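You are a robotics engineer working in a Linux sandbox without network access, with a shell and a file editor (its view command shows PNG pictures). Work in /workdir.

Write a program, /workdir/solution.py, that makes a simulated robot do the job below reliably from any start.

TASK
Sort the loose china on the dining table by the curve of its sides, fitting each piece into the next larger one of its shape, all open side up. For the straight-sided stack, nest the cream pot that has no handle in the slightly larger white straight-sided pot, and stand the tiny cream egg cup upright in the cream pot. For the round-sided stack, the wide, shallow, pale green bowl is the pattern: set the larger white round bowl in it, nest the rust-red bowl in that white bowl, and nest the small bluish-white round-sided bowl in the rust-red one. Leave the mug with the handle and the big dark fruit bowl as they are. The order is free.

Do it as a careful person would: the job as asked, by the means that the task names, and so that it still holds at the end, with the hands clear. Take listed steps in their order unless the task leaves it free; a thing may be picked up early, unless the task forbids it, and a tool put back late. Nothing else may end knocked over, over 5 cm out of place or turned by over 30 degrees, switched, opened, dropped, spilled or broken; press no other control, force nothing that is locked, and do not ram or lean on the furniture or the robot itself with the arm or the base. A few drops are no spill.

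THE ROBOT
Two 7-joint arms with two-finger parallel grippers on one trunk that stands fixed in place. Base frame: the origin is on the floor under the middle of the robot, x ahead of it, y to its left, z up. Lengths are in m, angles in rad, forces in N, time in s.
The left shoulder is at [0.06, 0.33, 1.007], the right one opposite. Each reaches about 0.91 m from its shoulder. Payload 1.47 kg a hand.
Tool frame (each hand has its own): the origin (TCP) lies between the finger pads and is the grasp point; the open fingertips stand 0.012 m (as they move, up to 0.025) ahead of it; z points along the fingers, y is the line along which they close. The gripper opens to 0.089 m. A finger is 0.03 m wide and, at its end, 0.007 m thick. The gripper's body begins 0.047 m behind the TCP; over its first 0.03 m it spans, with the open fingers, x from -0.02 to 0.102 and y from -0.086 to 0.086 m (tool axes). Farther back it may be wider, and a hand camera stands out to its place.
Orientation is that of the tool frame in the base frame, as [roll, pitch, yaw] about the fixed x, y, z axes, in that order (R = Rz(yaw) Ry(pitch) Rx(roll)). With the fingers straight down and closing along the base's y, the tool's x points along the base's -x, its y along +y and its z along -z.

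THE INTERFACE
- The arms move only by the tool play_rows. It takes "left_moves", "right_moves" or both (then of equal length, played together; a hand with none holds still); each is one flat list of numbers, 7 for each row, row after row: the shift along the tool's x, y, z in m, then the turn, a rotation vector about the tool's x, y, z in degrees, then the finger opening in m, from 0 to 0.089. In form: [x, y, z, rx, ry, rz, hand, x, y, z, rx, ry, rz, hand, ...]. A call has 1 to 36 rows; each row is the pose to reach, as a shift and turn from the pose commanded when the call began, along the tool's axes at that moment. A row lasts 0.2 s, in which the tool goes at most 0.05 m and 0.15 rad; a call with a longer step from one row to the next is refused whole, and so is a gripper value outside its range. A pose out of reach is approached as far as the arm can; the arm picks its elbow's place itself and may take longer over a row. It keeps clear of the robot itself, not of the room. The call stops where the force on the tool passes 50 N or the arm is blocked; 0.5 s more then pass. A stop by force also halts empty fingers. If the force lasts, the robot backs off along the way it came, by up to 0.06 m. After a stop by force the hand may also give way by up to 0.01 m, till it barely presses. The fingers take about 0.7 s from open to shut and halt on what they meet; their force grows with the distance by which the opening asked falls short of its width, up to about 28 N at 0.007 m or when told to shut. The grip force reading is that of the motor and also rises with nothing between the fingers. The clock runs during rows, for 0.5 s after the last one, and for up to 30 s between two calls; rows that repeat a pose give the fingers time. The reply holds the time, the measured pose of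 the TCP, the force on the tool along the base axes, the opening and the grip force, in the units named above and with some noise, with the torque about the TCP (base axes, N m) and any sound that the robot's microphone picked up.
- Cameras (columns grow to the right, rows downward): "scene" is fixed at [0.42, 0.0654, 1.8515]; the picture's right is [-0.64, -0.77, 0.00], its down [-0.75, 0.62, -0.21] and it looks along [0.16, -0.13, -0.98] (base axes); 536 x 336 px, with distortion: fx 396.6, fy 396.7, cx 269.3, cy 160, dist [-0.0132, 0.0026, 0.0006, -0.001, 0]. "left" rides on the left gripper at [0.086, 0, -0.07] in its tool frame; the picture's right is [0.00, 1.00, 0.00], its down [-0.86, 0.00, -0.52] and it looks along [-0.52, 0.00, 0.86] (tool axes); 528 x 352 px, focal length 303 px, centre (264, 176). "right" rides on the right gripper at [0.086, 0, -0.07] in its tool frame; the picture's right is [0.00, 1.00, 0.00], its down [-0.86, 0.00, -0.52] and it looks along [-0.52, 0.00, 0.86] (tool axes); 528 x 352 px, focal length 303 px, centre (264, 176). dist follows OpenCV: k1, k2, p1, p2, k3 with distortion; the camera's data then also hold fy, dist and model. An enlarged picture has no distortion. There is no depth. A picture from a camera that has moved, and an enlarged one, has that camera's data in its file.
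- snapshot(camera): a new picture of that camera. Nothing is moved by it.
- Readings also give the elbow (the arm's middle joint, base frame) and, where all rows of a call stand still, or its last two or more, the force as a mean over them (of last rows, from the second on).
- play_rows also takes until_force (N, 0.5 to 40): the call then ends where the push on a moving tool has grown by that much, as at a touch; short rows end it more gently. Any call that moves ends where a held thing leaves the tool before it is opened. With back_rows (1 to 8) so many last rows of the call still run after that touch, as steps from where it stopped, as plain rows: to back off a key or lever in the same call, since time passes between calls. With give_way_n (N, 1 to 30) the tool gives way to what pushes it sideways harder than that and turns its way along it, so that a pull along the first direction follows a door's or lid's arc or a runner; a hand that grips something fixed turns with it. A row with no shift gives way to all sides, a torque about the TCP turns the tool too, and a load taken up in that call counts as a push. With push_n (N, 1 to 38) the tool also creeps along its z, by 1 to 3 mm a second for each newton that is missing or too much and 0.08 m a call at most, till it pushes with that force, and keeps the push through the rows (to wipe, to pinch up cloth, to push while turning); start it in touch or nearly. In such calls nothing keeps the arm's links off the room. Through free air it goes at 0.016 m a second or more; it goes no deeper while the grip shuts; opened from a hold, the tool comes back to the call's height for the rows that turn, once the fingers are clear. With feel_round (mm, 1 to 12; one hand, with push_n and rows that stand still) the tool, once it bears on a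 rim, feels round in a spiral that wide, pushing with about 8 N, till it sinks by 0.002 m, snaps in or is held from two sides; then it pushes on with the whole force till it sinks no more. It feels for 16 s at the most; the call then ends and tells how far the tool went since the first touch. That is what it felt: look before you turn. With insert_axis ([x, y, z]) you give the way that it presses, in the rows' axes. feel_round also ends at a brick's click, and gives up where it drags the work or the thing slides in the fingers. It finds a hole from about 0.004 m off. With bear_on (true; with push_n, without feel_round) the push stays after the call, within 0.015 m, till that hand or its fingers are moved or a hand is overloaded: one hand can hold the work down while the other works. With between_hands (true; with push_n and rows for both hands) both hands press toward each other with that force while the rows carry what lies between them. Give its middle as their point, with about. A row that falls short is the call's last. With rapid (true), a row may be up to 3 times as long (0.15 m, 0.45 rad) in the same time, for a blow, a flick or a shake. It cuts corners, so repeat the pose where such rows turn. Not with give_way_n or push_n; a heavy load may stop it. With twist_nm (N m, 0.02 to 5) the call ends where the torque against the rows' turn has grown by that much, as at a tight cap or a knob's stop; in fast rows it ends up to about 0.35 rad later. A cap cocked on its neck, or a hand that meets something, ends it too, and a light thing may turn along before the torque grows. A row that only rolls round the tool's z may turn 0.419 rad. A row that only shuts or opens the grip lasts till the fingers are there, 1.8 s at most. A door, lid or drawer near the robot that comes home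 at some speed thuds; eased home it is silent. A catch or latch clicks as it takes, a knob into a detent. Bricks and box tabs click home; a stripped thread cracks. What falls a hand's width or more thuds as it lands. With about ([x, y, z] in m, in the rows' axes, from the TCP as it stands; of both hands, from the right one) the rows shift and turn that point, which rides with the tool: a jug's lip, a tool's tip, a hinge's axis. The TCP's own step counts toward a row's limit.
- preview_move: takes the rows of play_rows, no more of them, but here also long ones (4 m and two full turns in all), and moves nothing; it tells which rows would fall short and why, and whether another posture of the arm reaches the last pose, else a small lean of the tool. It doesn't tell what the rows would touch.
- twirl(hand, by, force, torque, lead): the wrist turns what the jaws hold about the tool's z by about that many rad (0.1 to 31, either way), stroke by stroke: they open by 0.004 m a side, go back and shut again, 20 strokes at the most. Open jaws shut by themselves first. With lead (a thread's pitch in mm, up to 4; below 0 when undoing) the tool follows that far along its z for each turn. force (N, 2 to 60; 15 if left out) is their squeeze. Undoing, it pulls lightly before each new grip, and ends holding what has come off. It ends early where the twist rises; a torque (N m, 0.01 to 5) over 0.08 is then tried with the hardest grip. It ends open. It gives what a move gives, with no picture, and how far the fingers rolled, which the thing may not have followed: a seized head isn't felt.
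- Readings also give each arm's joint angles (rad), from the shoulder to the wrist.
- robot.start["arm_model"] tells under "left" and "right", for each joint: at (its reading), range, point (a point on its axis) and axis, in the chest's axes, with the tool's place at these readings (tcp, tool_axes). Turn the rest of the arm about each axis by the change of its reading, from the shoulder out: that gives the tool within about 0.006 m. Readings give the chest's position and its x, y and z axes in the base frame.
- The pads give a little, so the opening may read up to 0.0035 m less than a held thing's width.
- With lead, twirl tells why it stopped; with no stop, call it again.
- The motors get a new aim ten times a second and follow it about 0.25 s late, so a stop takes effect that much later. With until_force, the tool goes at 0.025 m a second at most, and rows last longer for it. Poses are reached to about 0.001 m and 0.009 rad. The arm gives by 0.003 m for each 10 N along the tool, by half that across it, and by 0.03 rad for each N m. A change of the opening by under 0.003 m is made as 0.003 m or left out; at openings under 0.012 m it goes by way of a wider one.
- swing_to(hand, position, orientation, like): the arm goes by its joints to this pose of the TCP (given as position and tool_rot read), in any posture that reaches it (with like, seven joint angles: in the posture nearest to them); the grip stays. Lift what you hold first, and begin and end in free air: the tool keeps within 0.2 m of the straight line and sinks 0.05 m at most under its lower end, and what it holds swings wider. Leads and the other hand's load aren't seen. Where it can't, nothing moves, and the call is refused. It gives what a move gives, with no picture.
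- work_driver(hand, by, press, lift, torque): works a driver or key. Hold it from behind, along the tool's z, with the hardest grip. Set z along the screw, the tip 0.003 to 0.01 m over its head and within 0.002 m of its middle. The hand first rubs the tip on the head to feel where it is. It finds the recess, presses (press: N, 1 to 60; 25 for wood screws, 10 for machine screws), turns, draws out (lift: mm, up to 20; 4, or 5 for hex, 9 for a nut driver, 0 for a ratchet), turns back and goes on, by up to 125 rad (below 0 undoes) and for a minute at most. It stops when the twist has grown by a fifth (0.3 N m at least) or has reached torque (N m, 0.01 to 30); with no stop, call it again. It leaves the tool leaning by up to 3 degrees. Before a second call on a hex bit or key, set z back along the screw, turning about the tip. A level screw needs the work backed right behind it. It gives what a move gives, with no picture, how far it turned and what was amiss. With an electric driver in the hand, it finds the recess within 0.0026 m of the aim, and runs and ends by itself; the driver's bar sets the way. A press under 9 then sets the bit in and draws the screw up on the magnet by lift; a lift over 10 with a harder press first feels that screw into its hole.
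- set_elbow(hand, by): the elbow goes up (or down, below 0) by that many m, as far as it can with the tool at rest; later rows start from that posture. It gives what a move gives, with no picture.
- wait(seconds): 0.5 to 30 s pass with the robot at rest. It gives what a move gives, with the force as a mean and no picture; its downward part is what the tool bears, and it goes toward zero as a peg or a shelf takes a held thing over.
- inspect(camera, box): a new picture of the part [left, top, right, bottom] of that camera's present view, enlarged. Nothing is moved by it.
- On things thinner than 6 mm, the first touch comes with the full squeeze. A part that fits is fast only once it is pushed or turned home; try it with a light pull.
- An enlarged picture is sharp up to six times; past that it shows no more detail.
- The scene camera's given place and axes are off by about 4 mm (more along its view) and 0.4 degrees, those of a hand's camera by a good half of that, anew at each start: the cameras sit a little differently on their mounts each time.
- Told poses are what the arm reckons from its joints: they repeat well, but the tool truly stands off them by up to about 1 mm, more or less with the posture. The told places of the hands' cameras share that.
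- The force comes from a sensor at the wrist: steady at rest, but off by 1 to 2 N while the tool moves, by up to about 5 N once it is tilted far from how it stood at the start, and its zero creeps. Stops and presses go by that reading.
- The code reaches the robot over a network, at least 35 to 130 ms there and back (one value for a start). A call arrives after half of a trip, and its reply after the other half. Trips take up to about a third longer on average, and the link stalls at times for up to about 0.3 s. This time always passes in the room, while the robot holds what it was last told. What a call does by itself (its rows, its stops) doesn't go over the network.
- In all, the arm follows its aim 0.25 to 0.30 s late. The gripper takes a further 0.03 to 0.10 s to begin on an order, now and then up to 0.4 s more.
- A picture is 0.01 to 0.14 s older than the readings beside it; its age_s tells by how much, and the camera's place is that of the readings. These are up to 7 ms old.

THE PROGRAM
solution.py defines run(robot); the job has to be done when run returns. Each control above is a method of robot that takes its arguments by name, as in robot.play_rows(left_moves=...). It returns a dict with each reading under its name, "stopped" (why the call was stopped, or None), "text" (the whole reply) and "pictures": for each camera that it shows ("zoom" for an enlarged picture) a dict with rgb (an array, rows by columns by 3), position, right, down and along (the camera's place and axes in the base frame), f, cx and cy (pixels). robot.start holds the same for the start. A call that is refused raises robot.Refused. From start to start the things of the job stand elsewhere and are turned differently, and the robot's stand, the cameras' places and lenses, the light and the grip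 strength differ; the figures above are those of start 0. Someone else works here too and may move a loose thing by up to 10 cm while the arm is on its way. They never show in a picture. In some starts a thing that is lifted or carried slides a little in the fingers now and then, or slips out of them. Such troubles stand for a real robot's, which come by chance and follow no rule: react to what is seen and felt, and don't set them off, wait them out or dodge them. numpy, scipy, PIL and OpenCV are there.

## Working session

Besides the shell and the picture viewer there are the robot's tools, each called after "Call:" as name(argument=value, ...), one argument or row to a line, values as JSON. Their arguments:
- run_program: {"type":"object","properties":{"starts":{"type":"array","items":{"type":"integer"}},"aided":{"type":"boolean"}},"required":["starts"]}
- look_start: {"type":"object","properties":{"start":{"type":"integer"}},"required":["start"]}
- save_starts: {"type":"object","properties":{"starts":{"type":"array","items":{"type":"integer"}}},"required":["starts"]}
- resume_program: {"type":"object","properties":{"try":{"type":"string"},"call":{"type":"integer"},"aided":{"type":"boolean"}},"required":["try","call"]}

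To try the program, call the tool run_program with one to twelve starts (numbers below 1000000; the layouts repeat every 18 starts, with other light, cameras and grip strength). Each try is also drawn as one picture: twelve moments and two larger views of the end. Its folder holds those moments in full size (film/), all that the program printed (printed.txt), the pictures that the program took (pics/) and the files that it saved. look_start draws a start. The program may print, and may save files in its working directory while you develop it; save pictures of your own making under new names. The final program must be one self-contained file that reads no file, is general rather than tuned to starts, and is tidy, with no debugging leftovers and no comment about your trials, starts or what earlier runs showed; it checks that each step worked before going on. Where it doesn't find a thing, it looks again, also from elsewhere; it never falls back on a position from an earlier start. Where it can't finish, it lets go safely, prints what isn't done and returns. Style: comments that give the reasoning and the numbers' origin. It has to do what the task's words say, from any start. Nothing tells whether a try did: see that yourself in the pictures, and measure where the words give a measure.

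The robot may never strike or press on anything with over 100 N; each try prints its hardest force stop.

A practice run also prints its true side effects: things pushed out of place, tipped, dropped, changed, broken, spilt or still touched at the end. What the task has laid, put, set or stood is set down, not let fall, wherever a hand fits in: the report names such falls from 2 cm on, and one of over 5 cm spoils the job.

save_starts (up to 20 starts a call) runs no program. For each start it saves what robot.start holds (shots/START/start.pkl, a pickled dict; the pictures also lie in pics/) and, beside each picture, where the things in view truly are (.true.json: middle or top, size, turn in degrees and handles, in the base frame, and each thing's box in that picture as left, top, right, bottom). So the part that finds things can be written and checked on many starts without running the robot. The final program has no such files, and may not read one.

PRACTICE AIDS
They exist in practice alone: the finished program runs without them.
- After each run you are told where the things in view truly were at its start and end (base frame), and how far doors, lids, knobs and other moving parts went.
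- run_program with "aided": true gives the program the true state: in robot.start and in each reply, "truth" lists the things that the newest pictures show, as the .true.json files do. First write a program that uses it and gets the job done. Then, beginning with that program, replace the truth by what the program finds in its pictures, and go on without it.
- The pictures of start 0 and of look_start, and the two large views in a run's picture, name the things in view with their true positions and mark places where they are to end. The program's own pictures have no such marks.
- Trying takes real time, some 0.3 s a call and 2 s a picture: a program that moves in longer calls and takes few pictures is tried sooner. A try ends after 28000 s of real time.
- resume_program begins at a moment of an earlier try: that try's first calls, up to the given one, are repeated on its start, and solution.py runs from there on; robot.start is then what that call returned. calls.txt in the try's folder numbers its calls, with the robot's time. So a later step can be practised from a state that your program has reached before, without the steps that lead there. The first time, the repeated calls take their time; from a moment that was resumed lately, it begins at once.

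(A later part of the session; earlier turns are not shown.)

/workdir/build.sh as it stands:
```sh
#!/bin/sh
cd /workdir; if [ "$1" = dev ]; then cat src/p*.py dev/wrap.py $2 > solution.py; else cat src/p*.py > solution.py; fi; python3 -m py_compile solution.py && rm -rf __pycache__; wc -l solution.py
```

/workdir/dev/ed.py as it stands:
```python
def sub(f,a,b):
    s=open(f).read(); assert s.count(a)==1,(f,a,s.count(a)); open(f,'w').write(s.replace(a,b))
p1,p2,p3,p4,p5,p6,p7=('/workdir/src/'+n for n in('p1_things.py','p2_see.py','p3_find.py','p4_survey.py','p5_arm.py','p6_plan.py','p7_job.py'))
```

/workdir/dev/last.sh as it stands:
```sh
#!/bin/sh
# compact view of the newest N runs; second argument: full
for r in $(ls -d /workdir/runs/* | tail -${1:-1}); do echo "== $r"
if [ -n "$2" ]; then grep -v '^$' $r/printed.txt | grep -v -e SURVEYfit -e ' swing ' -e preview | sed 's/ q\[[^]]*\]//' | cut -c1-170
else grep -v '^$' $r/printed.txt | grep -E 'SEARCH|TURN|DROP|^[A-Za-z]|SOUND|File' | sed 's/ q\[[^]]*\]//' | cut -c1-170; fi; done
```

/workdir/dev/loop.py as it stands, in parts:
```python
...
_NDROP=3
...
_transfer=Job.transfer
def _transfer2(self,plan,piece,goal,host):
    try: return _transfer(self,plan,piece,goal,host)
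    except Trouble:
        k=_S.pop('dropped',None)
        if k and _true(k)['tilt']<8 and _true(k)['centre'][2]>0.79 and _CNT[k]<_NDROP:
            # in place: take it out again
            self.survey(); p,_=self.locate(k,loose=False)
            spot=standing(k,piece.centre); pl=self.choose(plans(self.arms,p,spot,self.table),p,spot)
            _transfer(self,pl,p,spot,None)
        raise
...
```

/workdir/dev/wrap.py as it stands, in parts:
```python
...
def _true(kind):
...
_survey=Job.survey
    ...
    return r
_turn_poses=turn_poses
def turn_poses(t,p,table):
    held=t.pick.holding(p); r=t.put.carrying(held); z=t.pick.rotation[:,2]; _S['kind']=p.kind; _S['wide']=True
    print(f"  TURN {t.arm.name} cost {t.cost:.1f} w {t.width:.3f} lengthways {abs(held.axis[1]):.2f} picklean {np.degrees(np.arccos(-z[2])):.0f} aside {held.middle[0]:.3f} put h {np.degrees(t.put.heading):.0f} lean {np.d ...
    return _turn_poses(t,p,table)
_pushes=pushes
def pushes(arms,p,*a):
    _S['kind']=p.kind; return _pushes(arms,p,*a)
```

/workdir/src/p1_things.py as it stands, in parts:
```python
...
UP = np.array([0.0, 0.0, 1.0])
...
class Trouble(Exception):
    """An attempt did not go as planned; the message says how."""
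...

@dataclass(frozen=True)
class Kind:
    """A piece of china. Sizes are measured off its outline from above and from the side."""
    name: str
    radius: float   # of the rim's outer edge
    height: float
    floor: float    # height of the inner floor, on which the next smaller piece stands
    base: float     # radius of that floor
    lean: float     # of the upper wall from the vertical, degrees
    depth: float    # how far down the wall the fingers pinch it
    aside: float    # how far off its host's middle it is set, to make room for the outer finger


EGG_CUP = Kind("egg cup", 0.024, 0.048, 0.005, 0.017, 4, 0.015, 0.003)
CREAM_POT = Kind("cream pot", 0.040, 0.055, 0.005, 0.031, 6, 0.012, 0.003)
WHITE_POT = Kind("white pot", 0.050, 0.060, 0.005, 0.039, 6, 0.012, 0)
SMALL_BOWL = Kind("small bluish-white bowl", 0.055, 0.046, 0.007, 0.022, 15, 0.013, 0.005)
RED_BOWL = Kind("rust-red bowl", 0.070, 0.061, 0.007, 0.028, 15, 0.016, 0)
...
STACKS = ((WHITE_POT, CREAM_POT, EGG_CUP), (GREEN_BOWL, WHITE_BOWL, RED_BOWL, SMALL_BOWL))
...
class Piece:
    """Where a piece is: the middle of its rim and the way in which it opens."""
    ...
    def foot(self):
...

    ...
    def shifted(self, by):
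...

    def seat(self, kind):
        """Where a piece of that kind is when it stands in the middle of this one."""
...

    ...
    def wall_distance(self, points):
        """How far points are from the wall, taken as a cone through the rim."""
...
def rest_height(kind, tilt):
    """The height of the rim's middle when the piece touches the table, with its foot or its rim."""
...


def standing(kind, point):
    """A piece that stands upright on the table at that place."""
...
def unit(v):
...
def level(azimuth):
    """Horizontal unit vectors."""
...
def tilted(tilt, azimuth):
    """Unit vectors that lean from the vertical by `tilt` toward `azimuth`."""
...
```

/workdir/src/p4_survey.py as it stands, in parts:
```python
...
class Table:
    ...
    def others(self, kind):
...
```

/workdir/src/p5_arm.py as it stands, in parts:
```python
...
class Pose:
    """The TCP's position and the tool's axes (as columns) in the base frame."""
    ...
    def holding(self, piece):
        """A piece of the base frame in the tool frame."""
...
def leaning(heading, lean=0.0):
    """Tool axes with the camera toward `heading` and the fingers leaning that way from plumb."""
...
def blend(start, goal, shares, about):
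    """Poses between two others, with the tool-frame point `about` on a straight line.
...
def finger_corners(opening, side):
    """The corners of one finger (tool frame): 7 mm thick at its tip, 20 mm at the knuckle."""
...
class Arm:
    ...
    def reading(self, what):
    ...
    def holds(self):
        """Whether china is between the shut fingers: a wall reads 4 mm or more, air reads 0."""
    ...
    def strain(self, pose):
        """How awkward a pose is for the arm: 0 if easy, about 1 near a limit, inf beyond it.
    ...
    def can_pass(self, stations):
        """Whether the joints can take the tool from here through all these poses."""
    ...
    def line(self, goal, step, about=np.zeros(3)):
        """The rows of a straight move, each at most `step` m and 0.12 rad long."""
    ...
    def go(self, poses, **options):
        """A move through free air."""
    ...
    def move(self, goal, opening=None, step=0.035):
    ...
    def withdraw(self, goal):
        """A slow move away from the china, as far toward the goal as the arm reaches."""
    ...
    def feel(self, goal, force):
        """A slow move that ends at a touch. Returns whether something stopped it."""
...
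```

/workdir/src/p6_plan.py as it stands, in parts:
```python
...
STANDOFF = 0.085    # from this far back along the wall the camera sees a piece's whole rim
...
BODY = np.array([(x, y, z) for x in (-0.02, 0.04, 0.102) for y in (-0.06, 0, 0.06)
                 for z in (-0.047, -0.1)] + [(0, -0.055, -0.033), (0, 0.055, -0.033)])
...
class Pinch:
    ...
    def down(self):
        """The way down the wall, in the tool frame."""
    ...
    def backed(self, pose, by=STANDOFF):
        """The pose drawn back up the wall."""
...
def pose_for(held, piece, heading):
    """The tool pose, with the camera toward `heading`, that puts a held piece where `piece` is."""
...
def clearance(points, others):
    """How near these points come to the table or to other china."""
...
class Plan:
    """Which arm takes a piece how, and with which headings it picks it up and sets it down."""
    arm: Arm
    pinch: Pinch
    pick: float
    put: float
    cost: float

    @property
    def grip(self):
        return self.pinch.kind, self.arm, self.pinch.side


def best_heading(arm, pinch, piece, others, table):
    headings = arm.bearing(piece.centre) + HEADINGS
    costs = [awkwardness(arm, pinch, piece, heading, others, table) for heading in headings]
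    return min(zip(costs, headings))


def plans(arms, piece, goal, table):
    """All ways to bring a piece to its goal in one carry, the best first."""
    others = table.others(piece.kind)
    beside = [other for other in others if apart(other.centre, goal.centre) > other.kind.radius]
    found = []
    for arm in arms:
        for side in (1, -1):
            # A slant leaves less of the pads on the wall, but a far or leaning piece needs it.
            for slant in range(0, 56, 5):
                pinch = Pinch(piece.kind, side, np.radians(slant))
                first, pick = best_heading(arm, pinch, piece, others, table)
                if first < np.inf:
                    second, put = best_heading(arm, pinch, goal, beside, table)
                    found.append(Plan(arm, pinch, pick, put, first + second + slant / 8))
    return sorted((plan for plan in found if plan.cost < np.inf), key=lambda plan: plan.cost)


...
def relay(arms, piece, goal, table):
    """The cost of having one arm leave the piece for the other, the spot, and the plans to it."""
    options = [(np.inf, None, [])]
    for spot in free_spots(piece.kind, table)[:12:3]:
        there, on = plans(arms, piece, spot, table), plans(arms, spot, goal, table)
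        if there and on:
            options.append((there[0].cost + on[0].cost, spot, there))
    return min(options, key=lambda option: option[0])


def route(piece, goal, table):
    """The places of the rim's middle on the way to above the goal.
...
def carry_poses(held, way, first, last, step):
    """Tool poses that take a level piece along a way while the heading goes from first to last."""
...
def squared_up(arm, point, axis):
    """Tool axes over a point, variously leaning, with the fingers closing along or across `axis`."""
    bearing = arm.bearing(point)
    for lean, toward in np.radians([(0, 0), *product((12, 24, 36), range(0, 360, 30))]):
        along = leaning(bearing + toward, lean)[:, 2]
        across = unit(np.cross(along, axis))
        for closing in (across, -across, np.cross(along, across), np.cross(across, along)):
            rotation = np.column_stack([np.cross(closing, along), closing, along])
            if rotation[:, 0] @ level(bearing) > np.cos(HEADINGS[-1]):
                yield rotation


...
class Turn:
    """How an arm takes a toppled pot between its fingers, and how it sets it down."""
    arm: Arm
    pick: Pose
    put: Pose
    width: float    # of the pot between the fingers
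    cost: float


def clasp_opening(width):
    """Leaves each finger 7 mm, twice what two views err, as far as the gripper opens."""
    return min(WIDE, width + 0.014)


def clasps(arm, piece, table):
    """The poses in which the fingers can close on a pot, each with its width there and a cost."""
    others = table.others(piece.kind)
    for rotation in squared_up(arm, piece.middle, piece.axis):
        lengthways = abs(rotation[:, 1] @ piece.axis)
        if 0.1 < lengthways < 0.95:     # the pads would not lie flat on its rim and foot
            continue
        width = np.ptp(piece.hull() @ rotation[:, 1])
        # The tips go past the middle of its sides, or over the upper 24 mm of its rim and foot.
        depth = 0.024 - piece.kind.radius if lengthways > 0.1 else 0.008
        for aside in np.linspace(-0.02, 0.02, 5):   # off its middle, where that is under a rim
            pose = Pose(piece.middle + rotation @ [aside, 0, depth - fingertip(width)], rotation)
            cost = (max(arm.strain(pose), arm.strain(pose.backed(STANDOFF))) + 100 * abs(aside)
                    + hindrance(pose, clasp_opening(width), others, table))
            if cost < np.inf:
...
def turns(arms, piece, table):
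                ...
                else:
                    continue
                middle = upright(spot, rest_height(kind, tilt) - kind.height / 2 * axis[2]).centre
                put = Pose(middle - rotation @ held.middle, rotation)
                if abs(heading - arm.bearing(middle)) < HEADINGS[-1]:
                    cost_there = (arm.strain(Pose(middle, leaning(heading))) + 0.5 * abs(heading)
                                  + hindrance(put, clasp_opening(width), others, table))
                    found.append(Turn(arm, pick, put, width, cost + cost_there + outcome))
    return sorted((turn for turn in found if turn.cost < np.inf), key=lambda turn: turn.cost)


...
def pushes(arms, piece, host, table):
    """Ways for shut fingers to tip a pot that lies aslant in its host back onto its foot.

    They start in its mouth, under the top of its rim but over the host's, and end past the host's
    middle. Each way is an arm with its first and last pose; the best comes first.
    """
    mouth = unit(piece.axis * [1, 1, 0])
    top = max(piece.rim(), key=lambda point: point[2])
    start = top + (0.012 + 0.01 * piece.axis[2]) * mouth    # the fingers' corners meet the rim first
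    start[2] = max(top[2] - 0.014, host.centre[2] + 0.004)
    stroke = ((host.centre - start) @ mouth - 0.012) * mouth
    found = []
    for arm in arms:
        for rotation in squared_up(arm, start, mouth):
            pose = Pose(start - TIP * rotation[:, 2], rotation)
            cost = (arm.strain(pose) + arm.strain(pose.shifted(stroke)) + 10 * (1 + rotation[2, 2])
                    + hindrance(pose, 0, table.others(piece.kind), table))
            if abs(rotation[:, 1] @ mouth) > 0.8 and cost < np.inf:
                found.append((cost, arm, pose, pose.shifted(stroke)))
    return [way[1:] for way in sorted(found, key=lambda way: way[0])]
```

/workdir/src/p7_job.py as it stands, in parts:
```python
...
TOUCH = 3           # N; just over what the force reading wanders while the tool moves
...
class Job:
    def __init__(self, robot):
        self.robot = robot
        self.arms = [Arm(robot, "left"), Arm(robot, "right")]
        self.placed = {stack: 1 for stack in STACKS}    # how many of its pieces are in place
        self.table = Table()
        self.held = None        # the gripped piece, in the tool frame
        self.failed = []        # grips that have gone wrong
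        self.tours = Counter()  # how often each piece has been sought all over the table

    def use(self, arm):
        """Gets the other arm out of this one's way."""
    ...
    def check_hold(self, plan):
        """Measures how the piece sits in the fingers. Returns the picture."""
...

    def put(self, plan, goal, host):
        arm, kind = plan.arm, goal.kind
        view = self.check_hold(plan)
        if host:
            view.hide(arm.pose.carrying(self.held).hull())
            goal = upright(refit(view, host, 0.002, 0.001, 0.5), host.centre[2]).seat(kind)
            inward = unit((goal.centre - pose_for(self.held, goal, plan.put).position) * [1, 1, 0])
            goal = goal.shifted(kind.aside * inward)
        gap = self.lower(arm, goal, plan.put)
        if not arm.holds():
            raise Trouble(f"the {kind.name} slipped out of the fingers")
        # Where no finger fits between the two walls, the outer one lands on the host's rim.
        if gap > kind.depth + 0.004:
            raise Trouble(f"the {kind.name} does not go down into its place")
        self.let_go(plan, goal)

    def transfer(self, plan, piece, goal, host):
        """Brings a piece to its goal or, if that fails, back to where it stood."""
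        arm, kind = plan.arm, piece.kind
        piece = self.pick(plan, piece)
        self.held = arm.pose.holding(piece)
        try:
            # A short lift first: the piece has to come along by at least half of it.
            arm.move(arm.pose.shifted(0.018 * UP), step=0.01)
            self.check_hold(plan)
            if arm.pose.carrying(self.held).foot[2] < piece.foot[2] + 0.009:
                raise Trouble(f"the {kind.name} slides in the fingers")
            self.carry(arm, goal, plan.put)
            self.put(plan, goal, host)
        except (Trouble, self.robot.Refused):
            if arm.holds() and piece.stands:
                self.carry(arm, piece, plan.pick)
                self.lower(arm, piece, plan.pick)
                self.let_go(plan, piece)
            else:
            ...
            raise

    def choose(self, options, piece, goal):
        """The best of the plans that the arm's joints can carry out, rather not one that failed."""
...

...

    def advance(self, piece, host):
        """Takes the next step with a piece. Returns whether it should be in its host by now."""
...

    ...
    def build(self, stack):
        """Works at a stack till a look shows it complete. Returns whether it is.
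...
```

```bash
cd /workdir/dev; python3 - <<'E'
from ed import *
# plans know their own stations, so that one method chooses among all three sorts
sub(p6,'''    """Which arm takes a piece how, and with which headings it picks it up and sets it down."""
    arm: Arm
    pinch: Pinch
    pick: float
    put: float
    cost: float

    @property
    def grip(self):
        return self.pinch.kind, self.arm, self.pinch.side
''','''    """Which arm takes a piece how, and with which headings it picks it up and sets it down."""
    arm: Arm
    pinch: Pinch
    pick: float
    put: float
    goal: Piece
    cost: float

    @property
    def manner(self):
        """What sets it apart from the plans that are likely to fare alike."""
        return self.arm, self.pinch.side

    def stations(self, piece, table):
        pinch = self.pinch
        pick = pose_for(pinch.held, piece, self.pick)
        put = pose_for(pinch.held, self.goal, self.put)
        carry = carry_poses(pinch.held, route(piece, self.goal, table), self.pick, self.put, 0.06)
        return [pinch.backed(pick), pick, *carry, put, pinch.backed(put)]
''')
sub(p6,'''found.append(Plan(arm, pinch, pick, put, first + second + slant / 8))''','''found.append(Plan(arm, pinch, pick, put, goal, first + second + slant / 8))''')
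sub(p6,'''    """The cost of having one arm leave the piece for the other, the spot, and the plans to it."""
    options = [(np.inf, None, [])]''','''    """The cost of having one arm leave the piece for the other, and the plans for the first."""
    options = [(np.inf, [])]''')
sub(p6,'''options.append((there[0].cost + on[0].cost, spot, there))''','''options.append((there[0].cost + on[0].cost, there))''')
sub(p6,'''    width: float    # of the pot between the fingers
    cost: float
''','''    width: float    # of the pot between the fingers
    cost: float

    @property
    def manner(self):
        return self.arm, *np.round(self.pick.rotation[:, 1])

    def poses(self, piece, table):
        """The tool's way from the pick to above the put. The fingers point down as it travels."""
        kind, middle = piece.kind, self.pick.holding(piece).middle
        # The pot may have rolled under a bowl's rim, so it leaves slantwise.
        nearest = min(table.others(kind), key=lambda other: other.wall_distance(piece.middle))
        start = piece.middle + 0.015 * (unit((piece.middle - nearest.centre) * [1, 1, 0]) + UP)
        way = route(standing(kind, start), standing(kind, self.put.place(middle)), table)
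        way[:, 2] += np.hypot(kind.radius, kind.height / 2) - kind.height   # however it is turned
        plumb = Pose(self.put.position, leaning(self.put.heading))
        poses = [self.pick, *blend(self.pick, plumb, np.linspace(0, 1, 31), middle), self.put]
        return [pose.shifted(place - pose.place(middle))
                for place, pose in zip([start, *way[::2], way[-1]], poses)]

    def stations(self, piece, table):
        return [self.pick.backed(STANDOFF), self.pick, *self.poses(piece, table)[::4], self.put]
''')
s=open(p6).read()
a=s.index('def turn_poses'); b=s.index('def pushes')
s=s[:a]+'''@dataclass(frozen=True)
class Push:
    """A straight stroke of an arm's shut fingers."""
    arm: Arm
    first: Pose
    last: Pose
    cost: float

    @property
    def manner(self):
        return self.arm

    def stations(self, piece, table):
        return [self.first.backed(STANDOFF), self.first, self.last]


'''+s[b:]
open(p6,'w').write(s)
sub(p6,'''    They start in its mouth, under the top of its rim but over the host's, and end past the host's
    middle. Each way is an arm with its first and last pose; the best comes first.
''','''    They start in its mouth, under the top of its rim but over the host's, and end past the host's
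    middle.
''')
sub(p6,'''                found.append((cost, arm, pose, pose.shifted(stroke)))
    return [way[1:] for way in sorted(found, key=lambda way: way[0])]''','''                found.append(Push(arm, pose, pose.shifted(stroke), cost))
    return found''')
sub(p6,'''    return sorted((turn for turn in found if turn.cost < np.inf), key=lambda turn: turn.cost)''','''    return [turn for turn in found if turn.cost < np.inf]''')

sub(p7,'''        self.failed = []        # grips that have gone wrong
''','''        self.tried = Counter()  # how often each piece has been handled in each manner
''')
s=open(p7).read()
a=s.index('    def choose('); b=s.index('    def advance(')
s=s[:a]+'''    def choose(self, options, piece):
        """The best of the plans that the arm's joints can carry out, rather one of a new manner."""
        options = sorted(options, key=lambda plan: plan.cost + self.tried[piece.kind, plan.manner])
        for plan in options[:8]:
            if self.use(plan.arm).can_pass(plan.stations(piece, self.table)):
                self.tried[piece.kind, plan.manner] += 1
                return plan
        raise Trouble(f"no arm can handle the {piece.kind.name} where it is")

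    def bring(self, piece, host):
        """Sets a piece in its host and returns True or, if no arm reaches both well, sets it
        down between the two arms."""
        kind, goal = piece.kind, host.seat(piece.kind)
        options = plans(self.arms, piece, goal, self.table)
        cost = options[0].cost if options else np.inf
        if cost > 3:        # near the arm's limits; a second grip counts as a cost of 2
            relayed, first_legs = relay(self.arms, piece, goal, self.table)
            if relayed + 2 < cost:
                host, options = None, first_legs
        plan = self.choose(options, piece)
        print(f"The {plan.arm.name} arm sets the {kind.name} "
              + (f"in the {host.kind.name}." if host else "down for the other arm."))
        self.transfer(plan, piece, host)
        return host is not None

    # ---- a toppled pot

    def tip_back(self, piece, host):
        """Pushes a pot that lies aslant in its host back onto its foot."""
        push = self.choose(pushes(self.arms, piece, host, self.table), piece)
        arm, kind = push.arm, piece.kind
        print(f"The {arm.name} arm tips the {kind.name} back onto its foot.")
        self.table.pieces[kind] = host.seat(kind)
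        arm.move(push.first.backed(STANDOFF), 0)
        arm.move(push.first.backed(0.03))
        if arm.feel(push.first, TOUCH) or arm.feel(push.last, TOUCH):
            raise Trouble(f"the fingers met something at the {kind.name}")
        arm.withdraw(arm.pose.backed(STANDOFF))

    def turn(self, piece, options):
        """Takes a toppled pot between the fingers and sets it down turned."""
        turn = self.choose(options, piece)
        arm, kind, poses = turn.arm, piece.kind, turn.poses(piece, self.table)
        print(f"The {arm.name} arm turns the toppled {kind.name}.")
        held, opening = turn.pick.holding(piece), clasp_opening(turn.width)
        arm.move(turn.pick.backed(STANDOFF), opening)
        if arm.feel(turn.pick, TOUCH + 2):
            raise Trouble(f"a finger met something at the {kind.name}")
        arm.grip(0)
        # The pot tapers and the pads give, which together take up to 12 mm off its width.
        if not arm.holds() or not -0.012 < arm.reading("opening") - turn.width < 0.004:
            raise Trouble(f"the fingers missed the {kind.name}")
        try:
            arm.move(poses[0], step=0.006)
            arm.go(arm.line(poses[1], 0.012) + poses[2:-1])
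            arm.go(arm.line(poses[-1], 0.02, held.middle))
            arm.feel(turn.put.shifted(-0.006 * UP), TOUCH)
        finally:
            self.table.pieces[kind] = standing(kind, arm.pose.place(held.middle))
        arm.grip(opening)
        arm.withdraw(arm.pose.backed(0.06))

'''+s[b:]
open(p7,'w').write(s)
sub(p7,'''    def put(self, plan, goal, host):
        arm, kind = plan.arm, goal.kind
''','''    def put(self, plan, host):
        """Lowers the held piece into its host, measured once more, or else onto the table."""
        arm, goal, kind = plan.arm, plan.goal, plan.goal.kind
''')
sub(p7,'''    def transfer(self, plan, piece, goal, host):''','''    def transfer(self, plan, piece, host):''')
sub(p7,'''            self.carry(arm, goal, plan.put)
            self.put(plan, goal, host)''','''            self.carry(arm, plan.goal, plan.put)
            self.put(plan, host)''')
w='/workdir/dev/wrap.py'
sub(w,'''_turn_poses=turn_poses
def turn_poses(t,p,table):''','''_turn_poses=Turn.poses
def turn_poses(t,p,table):''')
sub(w,'''    return _turn_poses(t,p,table)
''','''    return _turn_poses(t,p,table)
Turn.poses=turn_poses
''')
l='/workdir/dev/loop.py'
s=open(l).read().replace('piece,goal,host','piece,host').replace('self.table),p,spot)','self.table),p)').replace('pl,p,spot,None','pl,p,None'); open(l,'w').write(s)
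E
cd ..; ./build.sh; cat dev/resume.py dev/shim.py; awk 'length>100{print FILENAME": "FNR}' src/*.py
```

```text
1578 solution.py

def _go(robot):
    job=Job(robot); job.clear(); robot.snapshot(camera='scene'); rng=np.random.default_rng(1)
    if not _true(CREAM_POT): _S['truth'].update({'sugar pot':dict(name='sugar pot',centre=[0.743,-0.072,0.793],tilt=0,foot_top_z=[0,0]),'egg cup':dict(name='egg cup',centre=[0.618,0.054,0.784],tilt=180,foot_top_z=[0,0])})
    c=_true(CREAM_POT)
    if c['tilt']<5 and c['centre'][2]>0.79:
        job.placed[STACKS[0]]=2
        job.table.pieces[WHITE_POT]=standing(WHITE_POT,c['centre']); job.table.pieces[CREAM_POT]=nested(CREAM_POT,c['centre'])
    k=STACKS[0][job.placed[STACKS[0]]]
    job.table.pieces[k]=standing(k,np.array(_true(k)['centre'])+rng.normal(0,0.03,3)); job.table.front=0.54
    print('RESULT',job.build(STACKS[0]))
_run=_go

_call_limit=5000
def _survey2(self):
    if _S['t']>4000: raise RuntimeError('dev limit')
    return _survey(self)
Job.survey=_survey2
_run3=run
class _R:
    def __init__(s,r,st): s._r=r; s.start=st
    def __getattr__(s,n): return getattr(s._r,n)
def run(robot):
    r=robot.play_rows(left_moves=[0,0,0,0,0,0,.089]*6,right_moves=[0,0,0,0,0,0,.089]*6)
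    P={h:robot.snapshot(camera=h)['pictures'][h] for h in('left','right')}
    _run3(_R(robot,{**r,'pictures':P}))
src/p6_plan.py: 237
src/p6_plan.py: 358
```

```bash
cd /workdir/dev; sed -n '237p;358p' ../src/p6_plan.py; python3 - <<'E'
from ed import *
sub(p6,'''"""Tool axes over a point, variously leaning, with the fingers closing along or across `axis`."""''','''"""Tool axes over a point, variously leaning, that close the fingers along or across `axis`."""''')
sub(p6,'''    start = top + (0.012 + 0.01 * piece.axis[2]) * mouth    # the fingers' corners meet the rim first''','''    start = top + (0.012 + 0.01 * piece.axis[2]) * mouth    # with room for the fingers' corners''')
E
cat > tilt.py <<'E'

# ======== dev: the egg cup is let go aslant in its host, a few times
_put=Job.put; _rng=np.random.default_rng(); _CNT=Counter()
def _put2(self,plan,host):
    k=plan.goal.kind
    if k is not EGG_CUP or host is None or _CNT[k]>=3: return _put(self,plan,host)
    arm=plan.arm; self.check_hold(plan); above=arm.pose
    for _ in range(300):
        az=_rng.uniform(-np.pi,np.pi); tilt=np.radians(_rng.uniform(50,68)); ax=tilted(np.float64(tilt),np.float64(az))
        c=host.centre+0.012*level(np.float64(az)); c[2]=rest_height(k,tilt)+0.016
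        g=Piece(k,c,ax); R=Rotation.align_vectors([ax],[above.rotation@self.held.axis])[0].as_matrix()@above.rotation
        pose=Pose(c-R@self.held.centre,R)
        pts=pose.place(np.vstack([finger_corners(0.02,1),finger_corners(0.02,-1),BODY]))
        if clearance(pts,self.table.others(k))>0.003 and arm.strain(pose)<np.inf and arm.strain(pose.shifted(0.07*UP))<np.inf and arm.can_pass([pose.shifted(0.07*UP),pose]): break
    else:
        print('  DROP none'); return _put(self,plan,host)
    _CNT[k]+=1
    arm.go(arm.line(pose.shifted(0.07*UP),0.02,self.held.centre)); arm.feel(pose,3)
    arm.grip(arm.reading('opening')+0.012); self.table.pieces[k]=host.seat(k)
    arm.withdraw(plan.pinch.backed(arm.pose,0.03)); arm.withdraw(arm.pose.shifted(0.05*UP))
    arm.robot.snapshot(camera=arm.name); o=_true(k)
    print(f"  DROP aslant {np.degrees(tilt):.0f} az {np.degrees(az):.0f} -> z {o['centre'][2]} tilt {o['tilt']}")
    raise Trouble('forced drop')
Job.put=_put2
ROUNDS=16
def _survey2(self):
    if _S['n']>600: raise RuntimeError('dev limit')
    return _survey(self)
Job.survey=_survey2
def _go(robot):
    print('RESULT',Job(robot).build(STACKS[0]))
_run=_go
E
cd ..; ./build.sh dev dev/tilt.py
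```

```text
    """Tool axes over a point, variously leaning, with the fingers closing along or across `axis`."""
    start = top + (0.012 + 0.01 * piece.axis[2]) * mouth    # the fingers' corners meet the rim first
1691 solution.py
```

Call:
run_program(
  starts=[440,441,442,443,444,445],
  aided=true,
)

```text
start 440: the program ran to its end; ended at 117 s after 91 calls; force stops 0; side effects: none; picture: runs/042_start440/film.png
truly, at the start (base frame, m): sugar pot middle [0.645, -0.161, 0.788], turned -2.0 degrees; sugar basin1 top [0.825, -0.181, 0.765], turned -108.0 degrees; egg cup middle [0.596, -0.081, 0.784], turned 0.0 degrees; counter sugar top [0.645, -0.161, 0.765], turned -2.0 degrees; cereal bowl middle [0.63, -0.33, 0.788], turned 90.0 degrees; pasta bowl4 top [0.81, 0.01, 0.767], turned 90.0 degrees; soup bowl middle [0.573, 0.069, 0.791], turned -124.0 degrees; cereal bowl4 top [0.63, -0.33, 0.767], turned 90.0 degrees; dessert dish middle [0.801, -0.379, 0.783], turned 180.0 degrees; soup bowl3 top [0.573, 0.069, 0.767], turned -124.0 degrees
truly, at the end (base frame, m): sugar pot middle [0.822, -0.192, 0.793], turned -48.0 degrees; sugar basin1 top [0.823, -0.188, 0.765], turned -109.0 degrees; egg cup middle [0.822, -0.182, 0.794], turned -91.0 degrees; counter sugar top [0.822, -0.192, 0.77], turned -48.0 degrees; cereal bowl middle [0.63, -0.33, 0.788], turned 90.0 degrees; pasta bowl4 top [0.81, 0.01, 0.767], turned 90.0 degrees; soup bowl middle [0.573, 0.069, 0.791], turned -124.0 degrees; cereal bowl4 top [0.63, -0.33, 0.767], turned 90.0 degrees; dessert dish middle [0.801, -0.379, 0.783], turned 180.0 degrees; soup bowl3 top [0.573, 0.069, 0.767], turned -124.0 degrees; sugar basin middle [0.823, -0.188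, 0.79], turned -109.0 degrees; pasta bowl middle [0.81, 0.01, 0.783], turned 90.0 degrees; pepper mill middle [1.01, -0.35, 0.85], turned 90.0 degrees; salt shaker middle [0.95, -0.43, 0.804], turned 90.0 degrees; orange middle [1.059, -0.114, 0.8]; fruit bowl middle [1.05, -0.1, 0.791], turned 90.0 degrees
truly, parts that move: right dining table drawer slides from 0 (shut) to 605 (open) mm: 0 at the start, 0 to 0 on the way, 0 at the end; left dining table drawer slides from 0 (shut) to 605 (open) mm: 0 at the start, 0 to 0 on the way, 0 at the end
.2  2.2] tilt 0.3 score 0.67 seen 1.00 err [-4.9  2.1  1.7] true tilt 0
     SURVEYfit #88 small bluish-white bowl at [ 0.8   -0.377  0.807] moved [ 1.  -1.   0.8] tilt 0.3 score 0.71 seen 1.00 err [-0.9  2.3  0.8] true tilt 0
   #90 t117.1 play_ r 16r p[0.7549, -0.1968, 0.9405] F[0.4, 0.0, 0.1] q[-0.6, 0.8, 1.1, 1.6, -1.1, 0.8, 1.4] op 0.0888 0.1 
     fit #91 egg cup at [ 0.823 -0.183  0.819] moved [ 2.8 -3.2  0.4] tilt 0.6 score 0.78 seen 1.00 err [ 0.7 -0.7  1.3] true tilt 0
     fit #91 cream pot at [ 0.824 -0.192  0.821] moved [ 1.  -9.9  0.8] tilt 0.2 score 0.77 seen 1.00 err [ 1.6 -0.4  0.3] true tilt 0
     fit #91 white pot at [ 0.825 -0.188  0.821] moved [1.1 4.5 0.7] tilt 0.1 score 0.74 seen 1.00 err [1.6 0.1 0.7] true tilt 0
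RESULT True
robot t 117.1 calls 91 cpu 29 real 248

start 441: the program ran to its end; ended at 178 s after 120 calls; force stops 0; side effects: none; picture: runs/042_start441/film.png
truly, at the start (base frame, m): sugar pot middle [0.592, -0.082, 0.788], turned -116.0 degrees; sugar basin1 top [0.744, -0.079, 0.765], turned -92.0 degrees; egg cup middle [0.525, 0.019, 0.784], turned 10.0 degrees; counter sugar top [0.592, -0.082, 0.765], turned -116.0 degrees; cereal bowl middle [0.63, -0.23, 0.788], turned 90.0 degrees; pasta bowl4 top [0.81, 0.11, 0.767], turned 90.0 degrees; soup bowl middle [0.566, 0.189, 0.791], turned 2.0 degrees; cereal bowl4 top [0.63, -0.23, 0.767], turned 90.0 degrees; dessert dish middle [0.817, -0.255, 0.783], turned -37.0 degrees; soup bowl3 top [0.566, 0.189, 0.767], turned 2.0 degrees
truly, at the end (base frame, m): sugar pot middle [0.735, -0.074, 0.793], turned -44.0 degrees; sugar basin1 top [0.738, -0.078, 0.765], turned -91.0 degrees; egg cup middle [0.741, -0.083, 0.794], turned -51.0 degrees; counter sugar top [0.735, -0.074, 0.77], turned -44.0 degrees; cereal bowl middle [0.63, -0.23, 0.788], turned 90.0 degrees; pasta bowl4 top [0.81, 0.11, 0.767], turned 90.0 degrees; soup bowl middle [0.566, 0.189, 0.791], turned 2.0 degrees; cereal bowl4 top [0.63, -0.23, 0.767], turned 90.0 degrees; dessert dish middle [0.817, -0.255, 0.783], turned -37.0 degrees; soup bowl3 top [0.566, 0.189, 0.767], turned 2.0 degrees; sugar basin middle [0.738, -0.078, 0.79], turned -91.0 degrees; pasta bowl middle [0.81, 0.11, 0.783], turned 90.0 degrees; pepper mill middle [1.01, -0.25, 0.85], turned 90.0 degrees; salt shaker middle [0.95, -0.33, 0.804], turned 90.0 degrees; orange middle [1.059, -0.014, 0.8]; fruit bowl middle [1.05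, 0.0, 0.791], turned 90.0 degrees
truly, parts that move: right dining table drawer slides from 0 (shut) to 605 (open) mm: 0 at the start, 0 to 0 on the way, 0 at the end
0.2 score 0.67 seen 1.00 err [ 0.6  4.6 -0.4] true tilt 0
     SURVEYfit #117 small bluish-white bowl at [ 0.815 -0.252  0.806] moved [-0.9 -1.4  0.4] tilt 0.1 score 0.72 seen 1.00 err [-2.1  3.1  0.4] true tilt 0
   #119 t177.7 play_ r 22r p[0.7038, -0.0847, 0.9532] F[0.1, 0.2, -1.1] q[-0.4, 1.1, 1.4, 1.3, -1.2, 1.3, -1.1] op 0.0889 0.0 
     fit #120 egg cup at [ 0.739 -0.081  0.819] moved [-0.6 -1.2  0.8] tilt 0.4 score 0.78 seen 1.00 err [-1.6  1.9  1.5] true tilt 0
     fit #120 cream pot at [ 0.734 -0.073  0.821] moved [-4.9  8.1  0.7] tilt 0.2 score 0.77 seen 1.00 err [-0.5  1.2  0.2] true tilt 0
     fit #120 white pot at [ 0.736 -0.076  0.819] moved [ 1.9 -3.5 -0.9] tilt 0.2 score 0.66 seen 1.00 err [-1.7  1.8 -0.9] true tilt 0
RESULT True
robot t 177.7 calls 120 cpu 34 real 342

start 442: the program ran to its end; ended at 186 s after 121 calls; force stops 0; side effects: none; picture: runs/042_start442/film.png
truly, at the start (base frame, m): sugar pot middle [0.578, -0.012, 0.788], turned -23.0 degrees; sugar basin1 top [0.812, -0.059, 0.765], turned 45.0 degrees; egg cup middle [0.576, 0.123, 0.784], turned 180.0 degrees; counter sugar top [0.578, -0.012, 0.765], turned -23.0 degrees; cereal bowl middle [0.555, -0.18, 0.788], turned 90.0 degrees; pasta bowl4 top [0.81, 0.16, 0.767], turned 90.0 degrees; soup bowl middle [0.596, 0.24, 0.791], turned 94.0 degrees; cereal bowl4 top [0.555, -0.18, 0.767], turned 90.0 degrees; dessert dish middle [0.795, -0.21, 0.783], turned 16.0 degrees; soup bowl3 top [0.596, 0.24, 0.767], turned 94.0 degrees; napkin middle [0.679, -0.398, 0.761],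 its own corners [[0.818, -0.535, 0.761], [0.808, -0.26, 0.762], [0.541, -0.261, 0.766], [0.541, -0.539, 0.761]], 99% lying open
truly, at the end (base frame, m): sugar pot middle [0.807, -0.053, 0.793], turned 13.0 degrees; sugar basin1 top [0.809, -0.056, 0.765], turned 45.0 degrees; egg cup middle [0.811, -0.055, 0.794], turned -155.0 degrees; counter sugar top [0.807, -0.053, 0.77], turned 13.0 degrees; cereal bowl middle [0.555, -0.18, 0.788], turned 90.0 degrees; pasta bowl4 top [0.81, 0.16, 0.767], turned 90.0 degrees; soup bowl middle [0.596, 0.24, 0.791], turned 94.0 degrees; dessert dish middle [0.795, -0.21, 0.783], turned 16.0 degrees; soup bowl3 top [0.596, 0.24, 0.767], turned 94.0 degrees; sugar basin middle [0.809, -0.056, 0.79], turned 45.0 degrees; pasta bowl middle [0.81, 0.16, 0.783], turned 90.0 degrees; pepper mill middle [1.01, -0.2, 0.85], turned 90.0 degrees; salt shaker middle [0.95, -0.28, 0.804], turned 90.0 degrees; orange middle [1.059, 0.036, 0.8]; fruit bowl middle [1.05, 0.05, 0.791], turned 90.0 degrees; napkin middle [0.679, -0.398, 0.761], its own corners [[0.818, -0.535, 0.761], [0.808, -0.26, 0.762], [0.541, -0.261, 0.766], [0.541, -0.539, 0.761]], 99% lying open
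truly, parts that move: right dining table drawer slides from 0 (shut) to 605 (open) mm: 0 at the start, 0 to 0 on the way, 0 at the end; left dining table drawer slides from 0 (shut) to 605 (open) mm: 0 at the start, 0 to 0 on the way, 0 at the end
1.0 score 0.67 seen 1.00 err [9.8 9.3 0.2] true tilt 0
     SURVEYfit #118 small bluish-white bowl at [ 0.807 -0.204  0.806] moved [-1.4  0.5  0.3] tilt 0.3 score 0.66 seen 1.00 err [11.8  6.1  0.3] true tilt 0
   #120 t186.2 play_ r 19r p[0.7627, -0.0742, 0.9426] F[0.0, -0.1, -0.2] q[-0.3, 0.9, 1.0, 1.3, -1.0, 0.8, 1.3] op 0.0884 0.1 
     fit #121 egg cup at [ 0.813 -0.056  0.82 ] moved [-10.2  -7.4   1. ] tilt 0.7 score 0.78 seen 1.00 err [ 2.2 -0.3  1.8] true tilt 0
     fit #121 cream pot at [ 0.809 -0.053  0.821] moved [-3.9  2.2  1. ] tilt 0.2 score 0.75 seen 1.00 err [ 2.  -0.2  0.5] true tilt 0
     fit #121 white pot at [ 0.81  -0.056  0.821] moved [ 1.2 -2.9  0.6] tilt 0.2 score 0.72 seen 1.00 err [ 1.2 -0.2  0.6] true tilt 0
RESULT True
robot t 186.2 calls 121 cpu 53 real 393

start 443: the program ran to its end; ended at 140 s after 97 calls; force stops 0; side effects: none; picture: runs/042_start443/film.png
truly, at the start (base frame, m): sugar pot middle [0.647, 0.037, 0.788], turned -173.0 degrees; sugar basin1 top [0.781, -0.007, 0.765], turned -155.0 degrees; egg cup middle [0.542, 0.145, 0.784], turned 148.0 degrees; counter sugar top [0.647, 0.037, 0.765], turned -173.0 degrees; cereal bowl middle [0.63, -0.13, 0.788], turned 90.0 degrees; pasta bowl4 top [0.81, 0.21, 0.767], turned 90.0 degrees; soup bowl middle [0.61, 0.31, 0.791], turned 90.0 degrees; cereal bowl4 top [0.63, -0.13, 0.767], turned 90.0 degrees; dessert dish middle [0.79, -0.14, 0.783], turned 88.0 degrees; soup bowl3 top [0.61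, 0.31, 0.767], turned 90.0 degrees
truly, at the end (base frame, m): sugar pot middle [0.782, -0.012, 0.793], turned 144.0 degrees; sugar basin1 top [0.782, -0.011, 0.765], turned -157.0 degrees; egg cup middle [0.785, -0.007, 0.794], turned 65.0 degrees; counter sugar top [0.782, -0.012, 0.77], turned 144.0 degrees; cereal bowl middle [0.63, -0.13, 0.788], turned 90.0 degrees; pasta bowl4 top [0.81, 0.21, 0.767], turned 90.0 degrees; soup bowl middle [0.61, 0.31, 0.791], turned 90.0 degrees; cereal bowl4 top [0.63, -0.13, 0.767], turned 90.0 degrees; dessert dish middle [0.79, -0.14, 0.783], turned 88.0 degrees; soup bowl3 top [0.61, 0.31, 0.767], turned 90.0 degrees; sugar basin middle [0.782, -0.011, 0.79], turned -157.0 degrees; pasta bowl middle [0.81, 0.21, 0.783], turned 90.0 degrees; pepper mill middle [1.01, -0.15, 0.85], turned 90.0 degrees; salt shaker middle [0.95, -0.23, 0.804], turned 90.0 degrees; napkin middle [0.679, -0.348, 0.761], its own corners [[0.818, -0.485, 0.761], [0.808, -0.21, 0.762], [0.541, -0.211, 0.766], [0.541, -0.489, 0.761]], 99% lying open; orange middle [1.059, 0.086, 0.8]
truly, parts that move: right dining table drawer slides from 0 (shut) to 605 (open) mm: 0 at the start, 0 to 0 on the way, 0 at the end
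.  2.2] tilt 0.6 score 0.62 seen 1.00 err [-2.1  1.9  1.7] true tilt 0
     SURVEYfit #94 small bluish-white bowl at [ 0.791 -0.14   0.807] moved [1.7 0.  1.4] tilt 0.9 score 0.69 seen 1.00 err [ 1.2 -0.2  1.4] true tilt 0
   #96 t139.8 play_ r 19r p[0.7294, -0.0391, 0.944] F[0.5, -0.3, -0.3] q[-0.3, 0.8, 1.0, 1.4, -1.0, 0.8, 1.3] op 0.0888 0.0 
     fit #97 egg cup at [ 0.786 -0.008  0.82 ] moved [ 0.6 -1.   1.2] tilt 0.6 score 0.78 seen 1.00 err [ 1.3 -1.2  1.9] true tilt 0
     fit #97 cream pot at [ 0.784 -0.012  0.821] moved [-2.4 -3.6  1.2] tilt 0.2 score 0.76 seen 1.00 err [1.7 0.3 0.7] true tilt 0
     fit #97 white pot at [ 0.783 -0.012  0.819] moved [-0.7 -0.5 -0.7] tilt 0.2 score 0.70 seen 1.00 err [ 0.9 -1.3 -0.7] true tilt 0
RESULT True
robot t 139.8 calls 97 cpu 30 real 296

start 444: the program ran to its end; ended at 123 s after 92 calls; force stops 0; side effects: none; picture: runs/042_start444/film.png
truly, at the start (base frame, m): sugar pot middle [0.611, -0.113, 0.788], turned 107.0 degrees; sugar basin1 top [0.794, -0.13, 0.765], turned -2.0 degrees; egg cup middle [0.706, -0.024, 0.784], turned 139.0 degrees; counter sugar top [0.611, -0.113, 0.765], turned 107.0 degrees; cereal bowl middle [0.68, -0.28, 0.788], turned 90.0 degrees; pasta bowl4 top [0.86, 0.06, 0.767], turned 90.0 degrees; soup bowl middle [0.617, 0.106, 0.791], turned -168.0 degrees; cereal bowl4 top [0.68, -0.28, 0.767], turned 90.0 degrees; dessert dish middle [0.886, -0.345, 0.783], turned -97.0 degrees; soup bowl3 top [0.617, 0.106, 0.767], turned -168.0 degrees
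truly, at the end (base frame, m): sugar pot middle [0.787, -0.122, 0.793], turned 55.0 degrees; sugar basin1 top [0.789, -0.125, 0.765], turned -4.0 degrees; egg cup middle [0.788, -0.132, 0.794], turned 148.0 degrees; counter sugar top [0.787, -0.122, 0.77], turned 55.0 degrees; cereal bowl middle [0.68, -0.28, 0.788], turned 90.0 degrees; pasta bowl4 top [0.86, 0.06, 0.767], turned 90.0 degrees; soup bowl middle [0.617, 0.106, 0.791], turned -168.0 degrees; dessert dish middle [0.886, -0.345, 0.783], turned -97.0 degrees; soup bowl3 top [0.617, 0.106, 0.767], turned -168.0 degrees; sugar basin middle [0.789, -0.125, 0.79], turned -4.0 degrees; pasta bowl middle [0.86, 0.06, 0.783], turned 90.0 degrees; pepper mill middle [1.06, -0.3, 0.85], turned 90.0 degrees; salt shaker middle [1.0, -0.38, 0.804], turned 90.0 degrees; right dining table drawer middle [0.875, -0.358, 0.644], slid to 0.0 (shut 0.0, open 0.605); orange middle [1.109, -0.064, 0.8]; fruit bowl middle [1.1, -0.05, 0.791], turned 90.0 degrees
truly, parts that move: right dining table drawer slides from 0 (shut) to 605 (open) mm: 0 at the start, 0 to 0 on the way, 0 at the end; left dining table drawer slides from 0 (shut) to 605 (open) mm: 0 at the start, 0 to 0 on the way, 0 at the end
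-0.5 -0.5] tilt 0.4 score 0.66 seen 1.00 err [-2.5 -0.1 -1. ] true tilt 0
     SURVEYfit #89 small bluish-white bowl at [ 0.886 -0.345  0.807] moved [1.  2.1 0.6] tilt 0.7 score 0.69 seen 1.00 err [-0.2 -0.   0.6] true tilt 0
   #91 t123.2 play_ r 17r p[0.7533, -0.1475, 0.9549] F[0.1, -0.1, 0.4] q[-0.2, 0.9, 0.9, 1.1, -0.7, 1.2, 1.9] op 0.0888 0.1 
     fit #92 egg cup at [ 0.789 -0.132  0.821] moved [ 2.7 -0.3  1.4] tilt 0.5 score 0.78 seen 1.00 err [ 1.4 -0.2  2.6] true tilt 0
     fit #92 cream pot at [ 0.789 -0.121  0.821] moved [ 0.  10.8  1.2] tilt 0.3 score 0.73 seen 1.00 err [2.3 0.8 0.7] true tilt 0
     fit #92 white pot at [ 0.79  -0.124  0.821] moved [ 1.1 -2.9  0.8] tilt 0.2 score 0.67 seen 1.00 err [1.4 0.8 0.8] true tilt 0
RESULT True
robot t 123.2 calls 92 cpu 21 real 253

start 445: the program ran to its end; ended at 159 s after 118 calls; force stops 0; side effects: none; picture: runs/042_start445/film.png
truly, at the start (base frame, m): sugar pot middle [0.55, -0.083, 0.788], turned 53.0 degrees; sugar basin1 top [0.775, -0.169, 0.765], turned 179.0 degrees; egg cup middle [0.554, 0.044, 0.784], turned -6.0 degrees; counter sugar top [0.55, -0.083, 0.765], turned 53.0 degrees; cereal bowl middle [0.63, -0.23, 0.788], turned 90.0 degrees; pasta bowl4 top [0.81, 0.11, 0.767], turned 90.0 degrees; soup bowl middle [0.581, 0.207, 0.791], turned -173.0 degrees; cereal bowl4 top [0.63, -0.23, 0.767], turned 90.0 degrees; dessert dish middle [0.837, -0.315, 0.783], turned -50.0 degrees; soup bowl3 top [0.581, 0.207, 0.767], turned -173.0 degrees
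truly, at the end (base frame, m): sugar pot middle [0.768, -0.175, 0.793], turned 140.0 degrees; sugar basin1 top [0.769, -0.17, 0.765], turned 177.0 degrees; egg cup middle [0.765, -0.165, 0.794], turned -53.0 degrees; counter sugar top [0.768, -0.175, 0.77], turned 140.0 degrees; cereal bowl middle [0.63, -0.23, 0.788], turned 90.0 degrees; pasta bowl4 top [0.81, 0.11, 0.767], turned 90.0 degrees; soup bowl middle [0.581, 0.207, 0.791], turned -173.0 degrees; cereal bowl4 top [0.63, -0.23, 0.767], turned 90.0 degrees; dessert dish middle [0.837, -0.315, 0.783], turned -50.0 degrees; soup bowl3 top [0.581, 0.207, 0.767], turned -173.0 degrees; sugar basin middle [0.769, -0.17, 0.79], turned 177.0 degrees; pepper mill middle [1.01, -0.25, 0.85], turned 90.0 degrees; salt shaker middle [0.95, -0.33, 0.804], turned 90.0 degrees; pasta bowl middle [0.81, 0.11, 0.783], turned 90.0 degrees; napkin middle [0.679, -0.448, 0.761], its own corners [[0.818, -0.585, 0.761], [0.808, -0.31, 0.762], [0.541, -0.311, 0.766], [0.541, -0.589, 0.761]], 99% lying open; mug middle [0.87, -0.481, 0.805], turned 90.0 degrees
 0.6 score 0.68 seen 1.00 err [-1.2  0.9 -1. ] true tilt 0
     SURVEYfit #114 small bluish-white bowl at [ 0.836 -0.313  0.806] moved [ 1.6 -1.1  0.2] tilt 0.1 score 0.70 seen 1.00 err [-1.2  1.9  0.2] true tilt 0
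   #116 t158.3 play_ r 21r p[0.7279, -0.1644, 0.9543] F[0.0, 0.8, 0.5] q[-0.5, 1.1, 1.4, 1.3, -1.2, 1.3, -1.0] op 0.0883 0.1 
     fit #117 egg cup at [ 0.765 -0.165  0.82 ] moved [ 0.4 -0.9  1.1] tilt 0.5 score 0.77 seen 1.00 err [-0.2  0.1  1.6] true tilt 0
     fit #117 cream pot at [ 0.767 -0.175  0.821] moved [ 2.4 -9.9  1. ] tilt 0.2 score 0.73 seen 1.00 err [-0.9  0.3  0.5] true tilt 0
     fit #117 white pot at [ 0.768 -0.171  0.82 ] moved [ 0.5  3.3 -0.4] tilt 0.2 score 0.66 seen 1.00 err [-1.6 -1.3 -0.4] true tilt 0
RESULT True
robot t 158.3 calls 117 cpu 25 real 314
```

```bash
cd /workdir; dev/last.sh 6
```

```text
== /workdir/runs/042_start440
The right arm sets the cream pot in the white pot.
The right arm sets the egg cup in the cream pot.
  DROP aslant 57 az -92 -> z 0.794 tilt 0
Setback: forced drop.
     SEARCH #78 egg cup at [ 0.822 -0.182  0.817] moved [-3.1  3.9  8.3] tilt 4.4 score 0.77 err [ 2.2  0.3 -0.6] true tilt 0 cpu 5
RESULT True
robot t 117.1 calls 91 cpu 29 real 248
== /workdir/runs/042_start441
The right arm sets the cream pot in the white pot.
The right arm sets the egg cup in the cream pot.
  DROP aslant 64 az 117 -> z 0.8 tilt 47
Setback: forced drop.
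     SEARCH #82 egg cup at [ 0.727 -0.056  0.82 ] moved [  5.4 -11.7  11.6] tilt 45.8 score 0.55 err [0.  4.1 2.9] true tilt 47 cpu 5
     SEARCH outline #82 egg cup at [ 0.734 -0.071  0.806] tilt 43.9 az 119 score 0.52 err [-2.9  3.   5.6] true tilt 47
The right arm tips the egg cup back onto its foot.
     SEARCH #107 egg cup at [ 0.74  -0.082  0.819] moved [0.1 2.2 9.5] tilt 2.4 score 0.78 err [0.  1.5 0.6] true tilt 0 cpu 5
RESULT True
robot t 177.7 calls 120 cpu 34 real 342
== /workdir/runs/042_start442
The right arm sets the cream pot in the white pot.
Setback: the cream pot is not where it was.
The right arm sets the cream pot in the white pot.
The right arm sets the egg cup in the cream pot.
Setback: the right arm was stopped in row 2 (right hand): the held thing left the tool; the commanded pose is now the measured one.
The right arm sets the egg cup in the cream pot.
  DROP none
RESULT True
robot t 186.2 calls 121 cpu 53 real 393
== /workdir/runs/042_start443
The right arm sets the cream pot in the white pot.
Setback: the cream pot is not where it was.
The right arm sets the cream pot in the white pot.
The right arm sets the egg cup in the cream pot.
  DROP none
RESULT True
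robot t 139.8 calls 97 cpu 30 real 296
== /workdir/runs/042_start444
The right arm sets the cream pot in the white pot.
The right arm sets the egg cup in the cream pot.
  DROP aslant 60 az 108 -> z 0.794 tilt 0
Setback: forced drop.
     SEARCH #79 egg cup at [ 0.788 -0.133  0.82 ] moved [-1.7  0.2 10.6] tilt 2.5 score 0.76 err [ 1.4 -0.6  2.3] true tilt 0 cpu 5
RESULT True
robot t 123.2 calls 92 cpu 21 real 253
== /workdir/runs/042_start445
The right arm sets the cream pot in the white pot.
The right arm sets the egg cup in the cream pot.
  DROP aslant 57 az -115 -> z 0.794 tilt 0
Setback: forced drop.
Setback: the right arm falls short of its aim.
Setback: row 1 steps farther than a row can; nothing moved.
     SEARCH #104 egg cup at [ 0.766 -0.165  0.819] moved [-15.    2.1   9.8] tilt 0.8 score 0.74 err [ 1.2 -0.2  0.7] true tilt 0 cpu 5
RESULT True
robot t 158.3 calls 117 cpu 25 real 314
```

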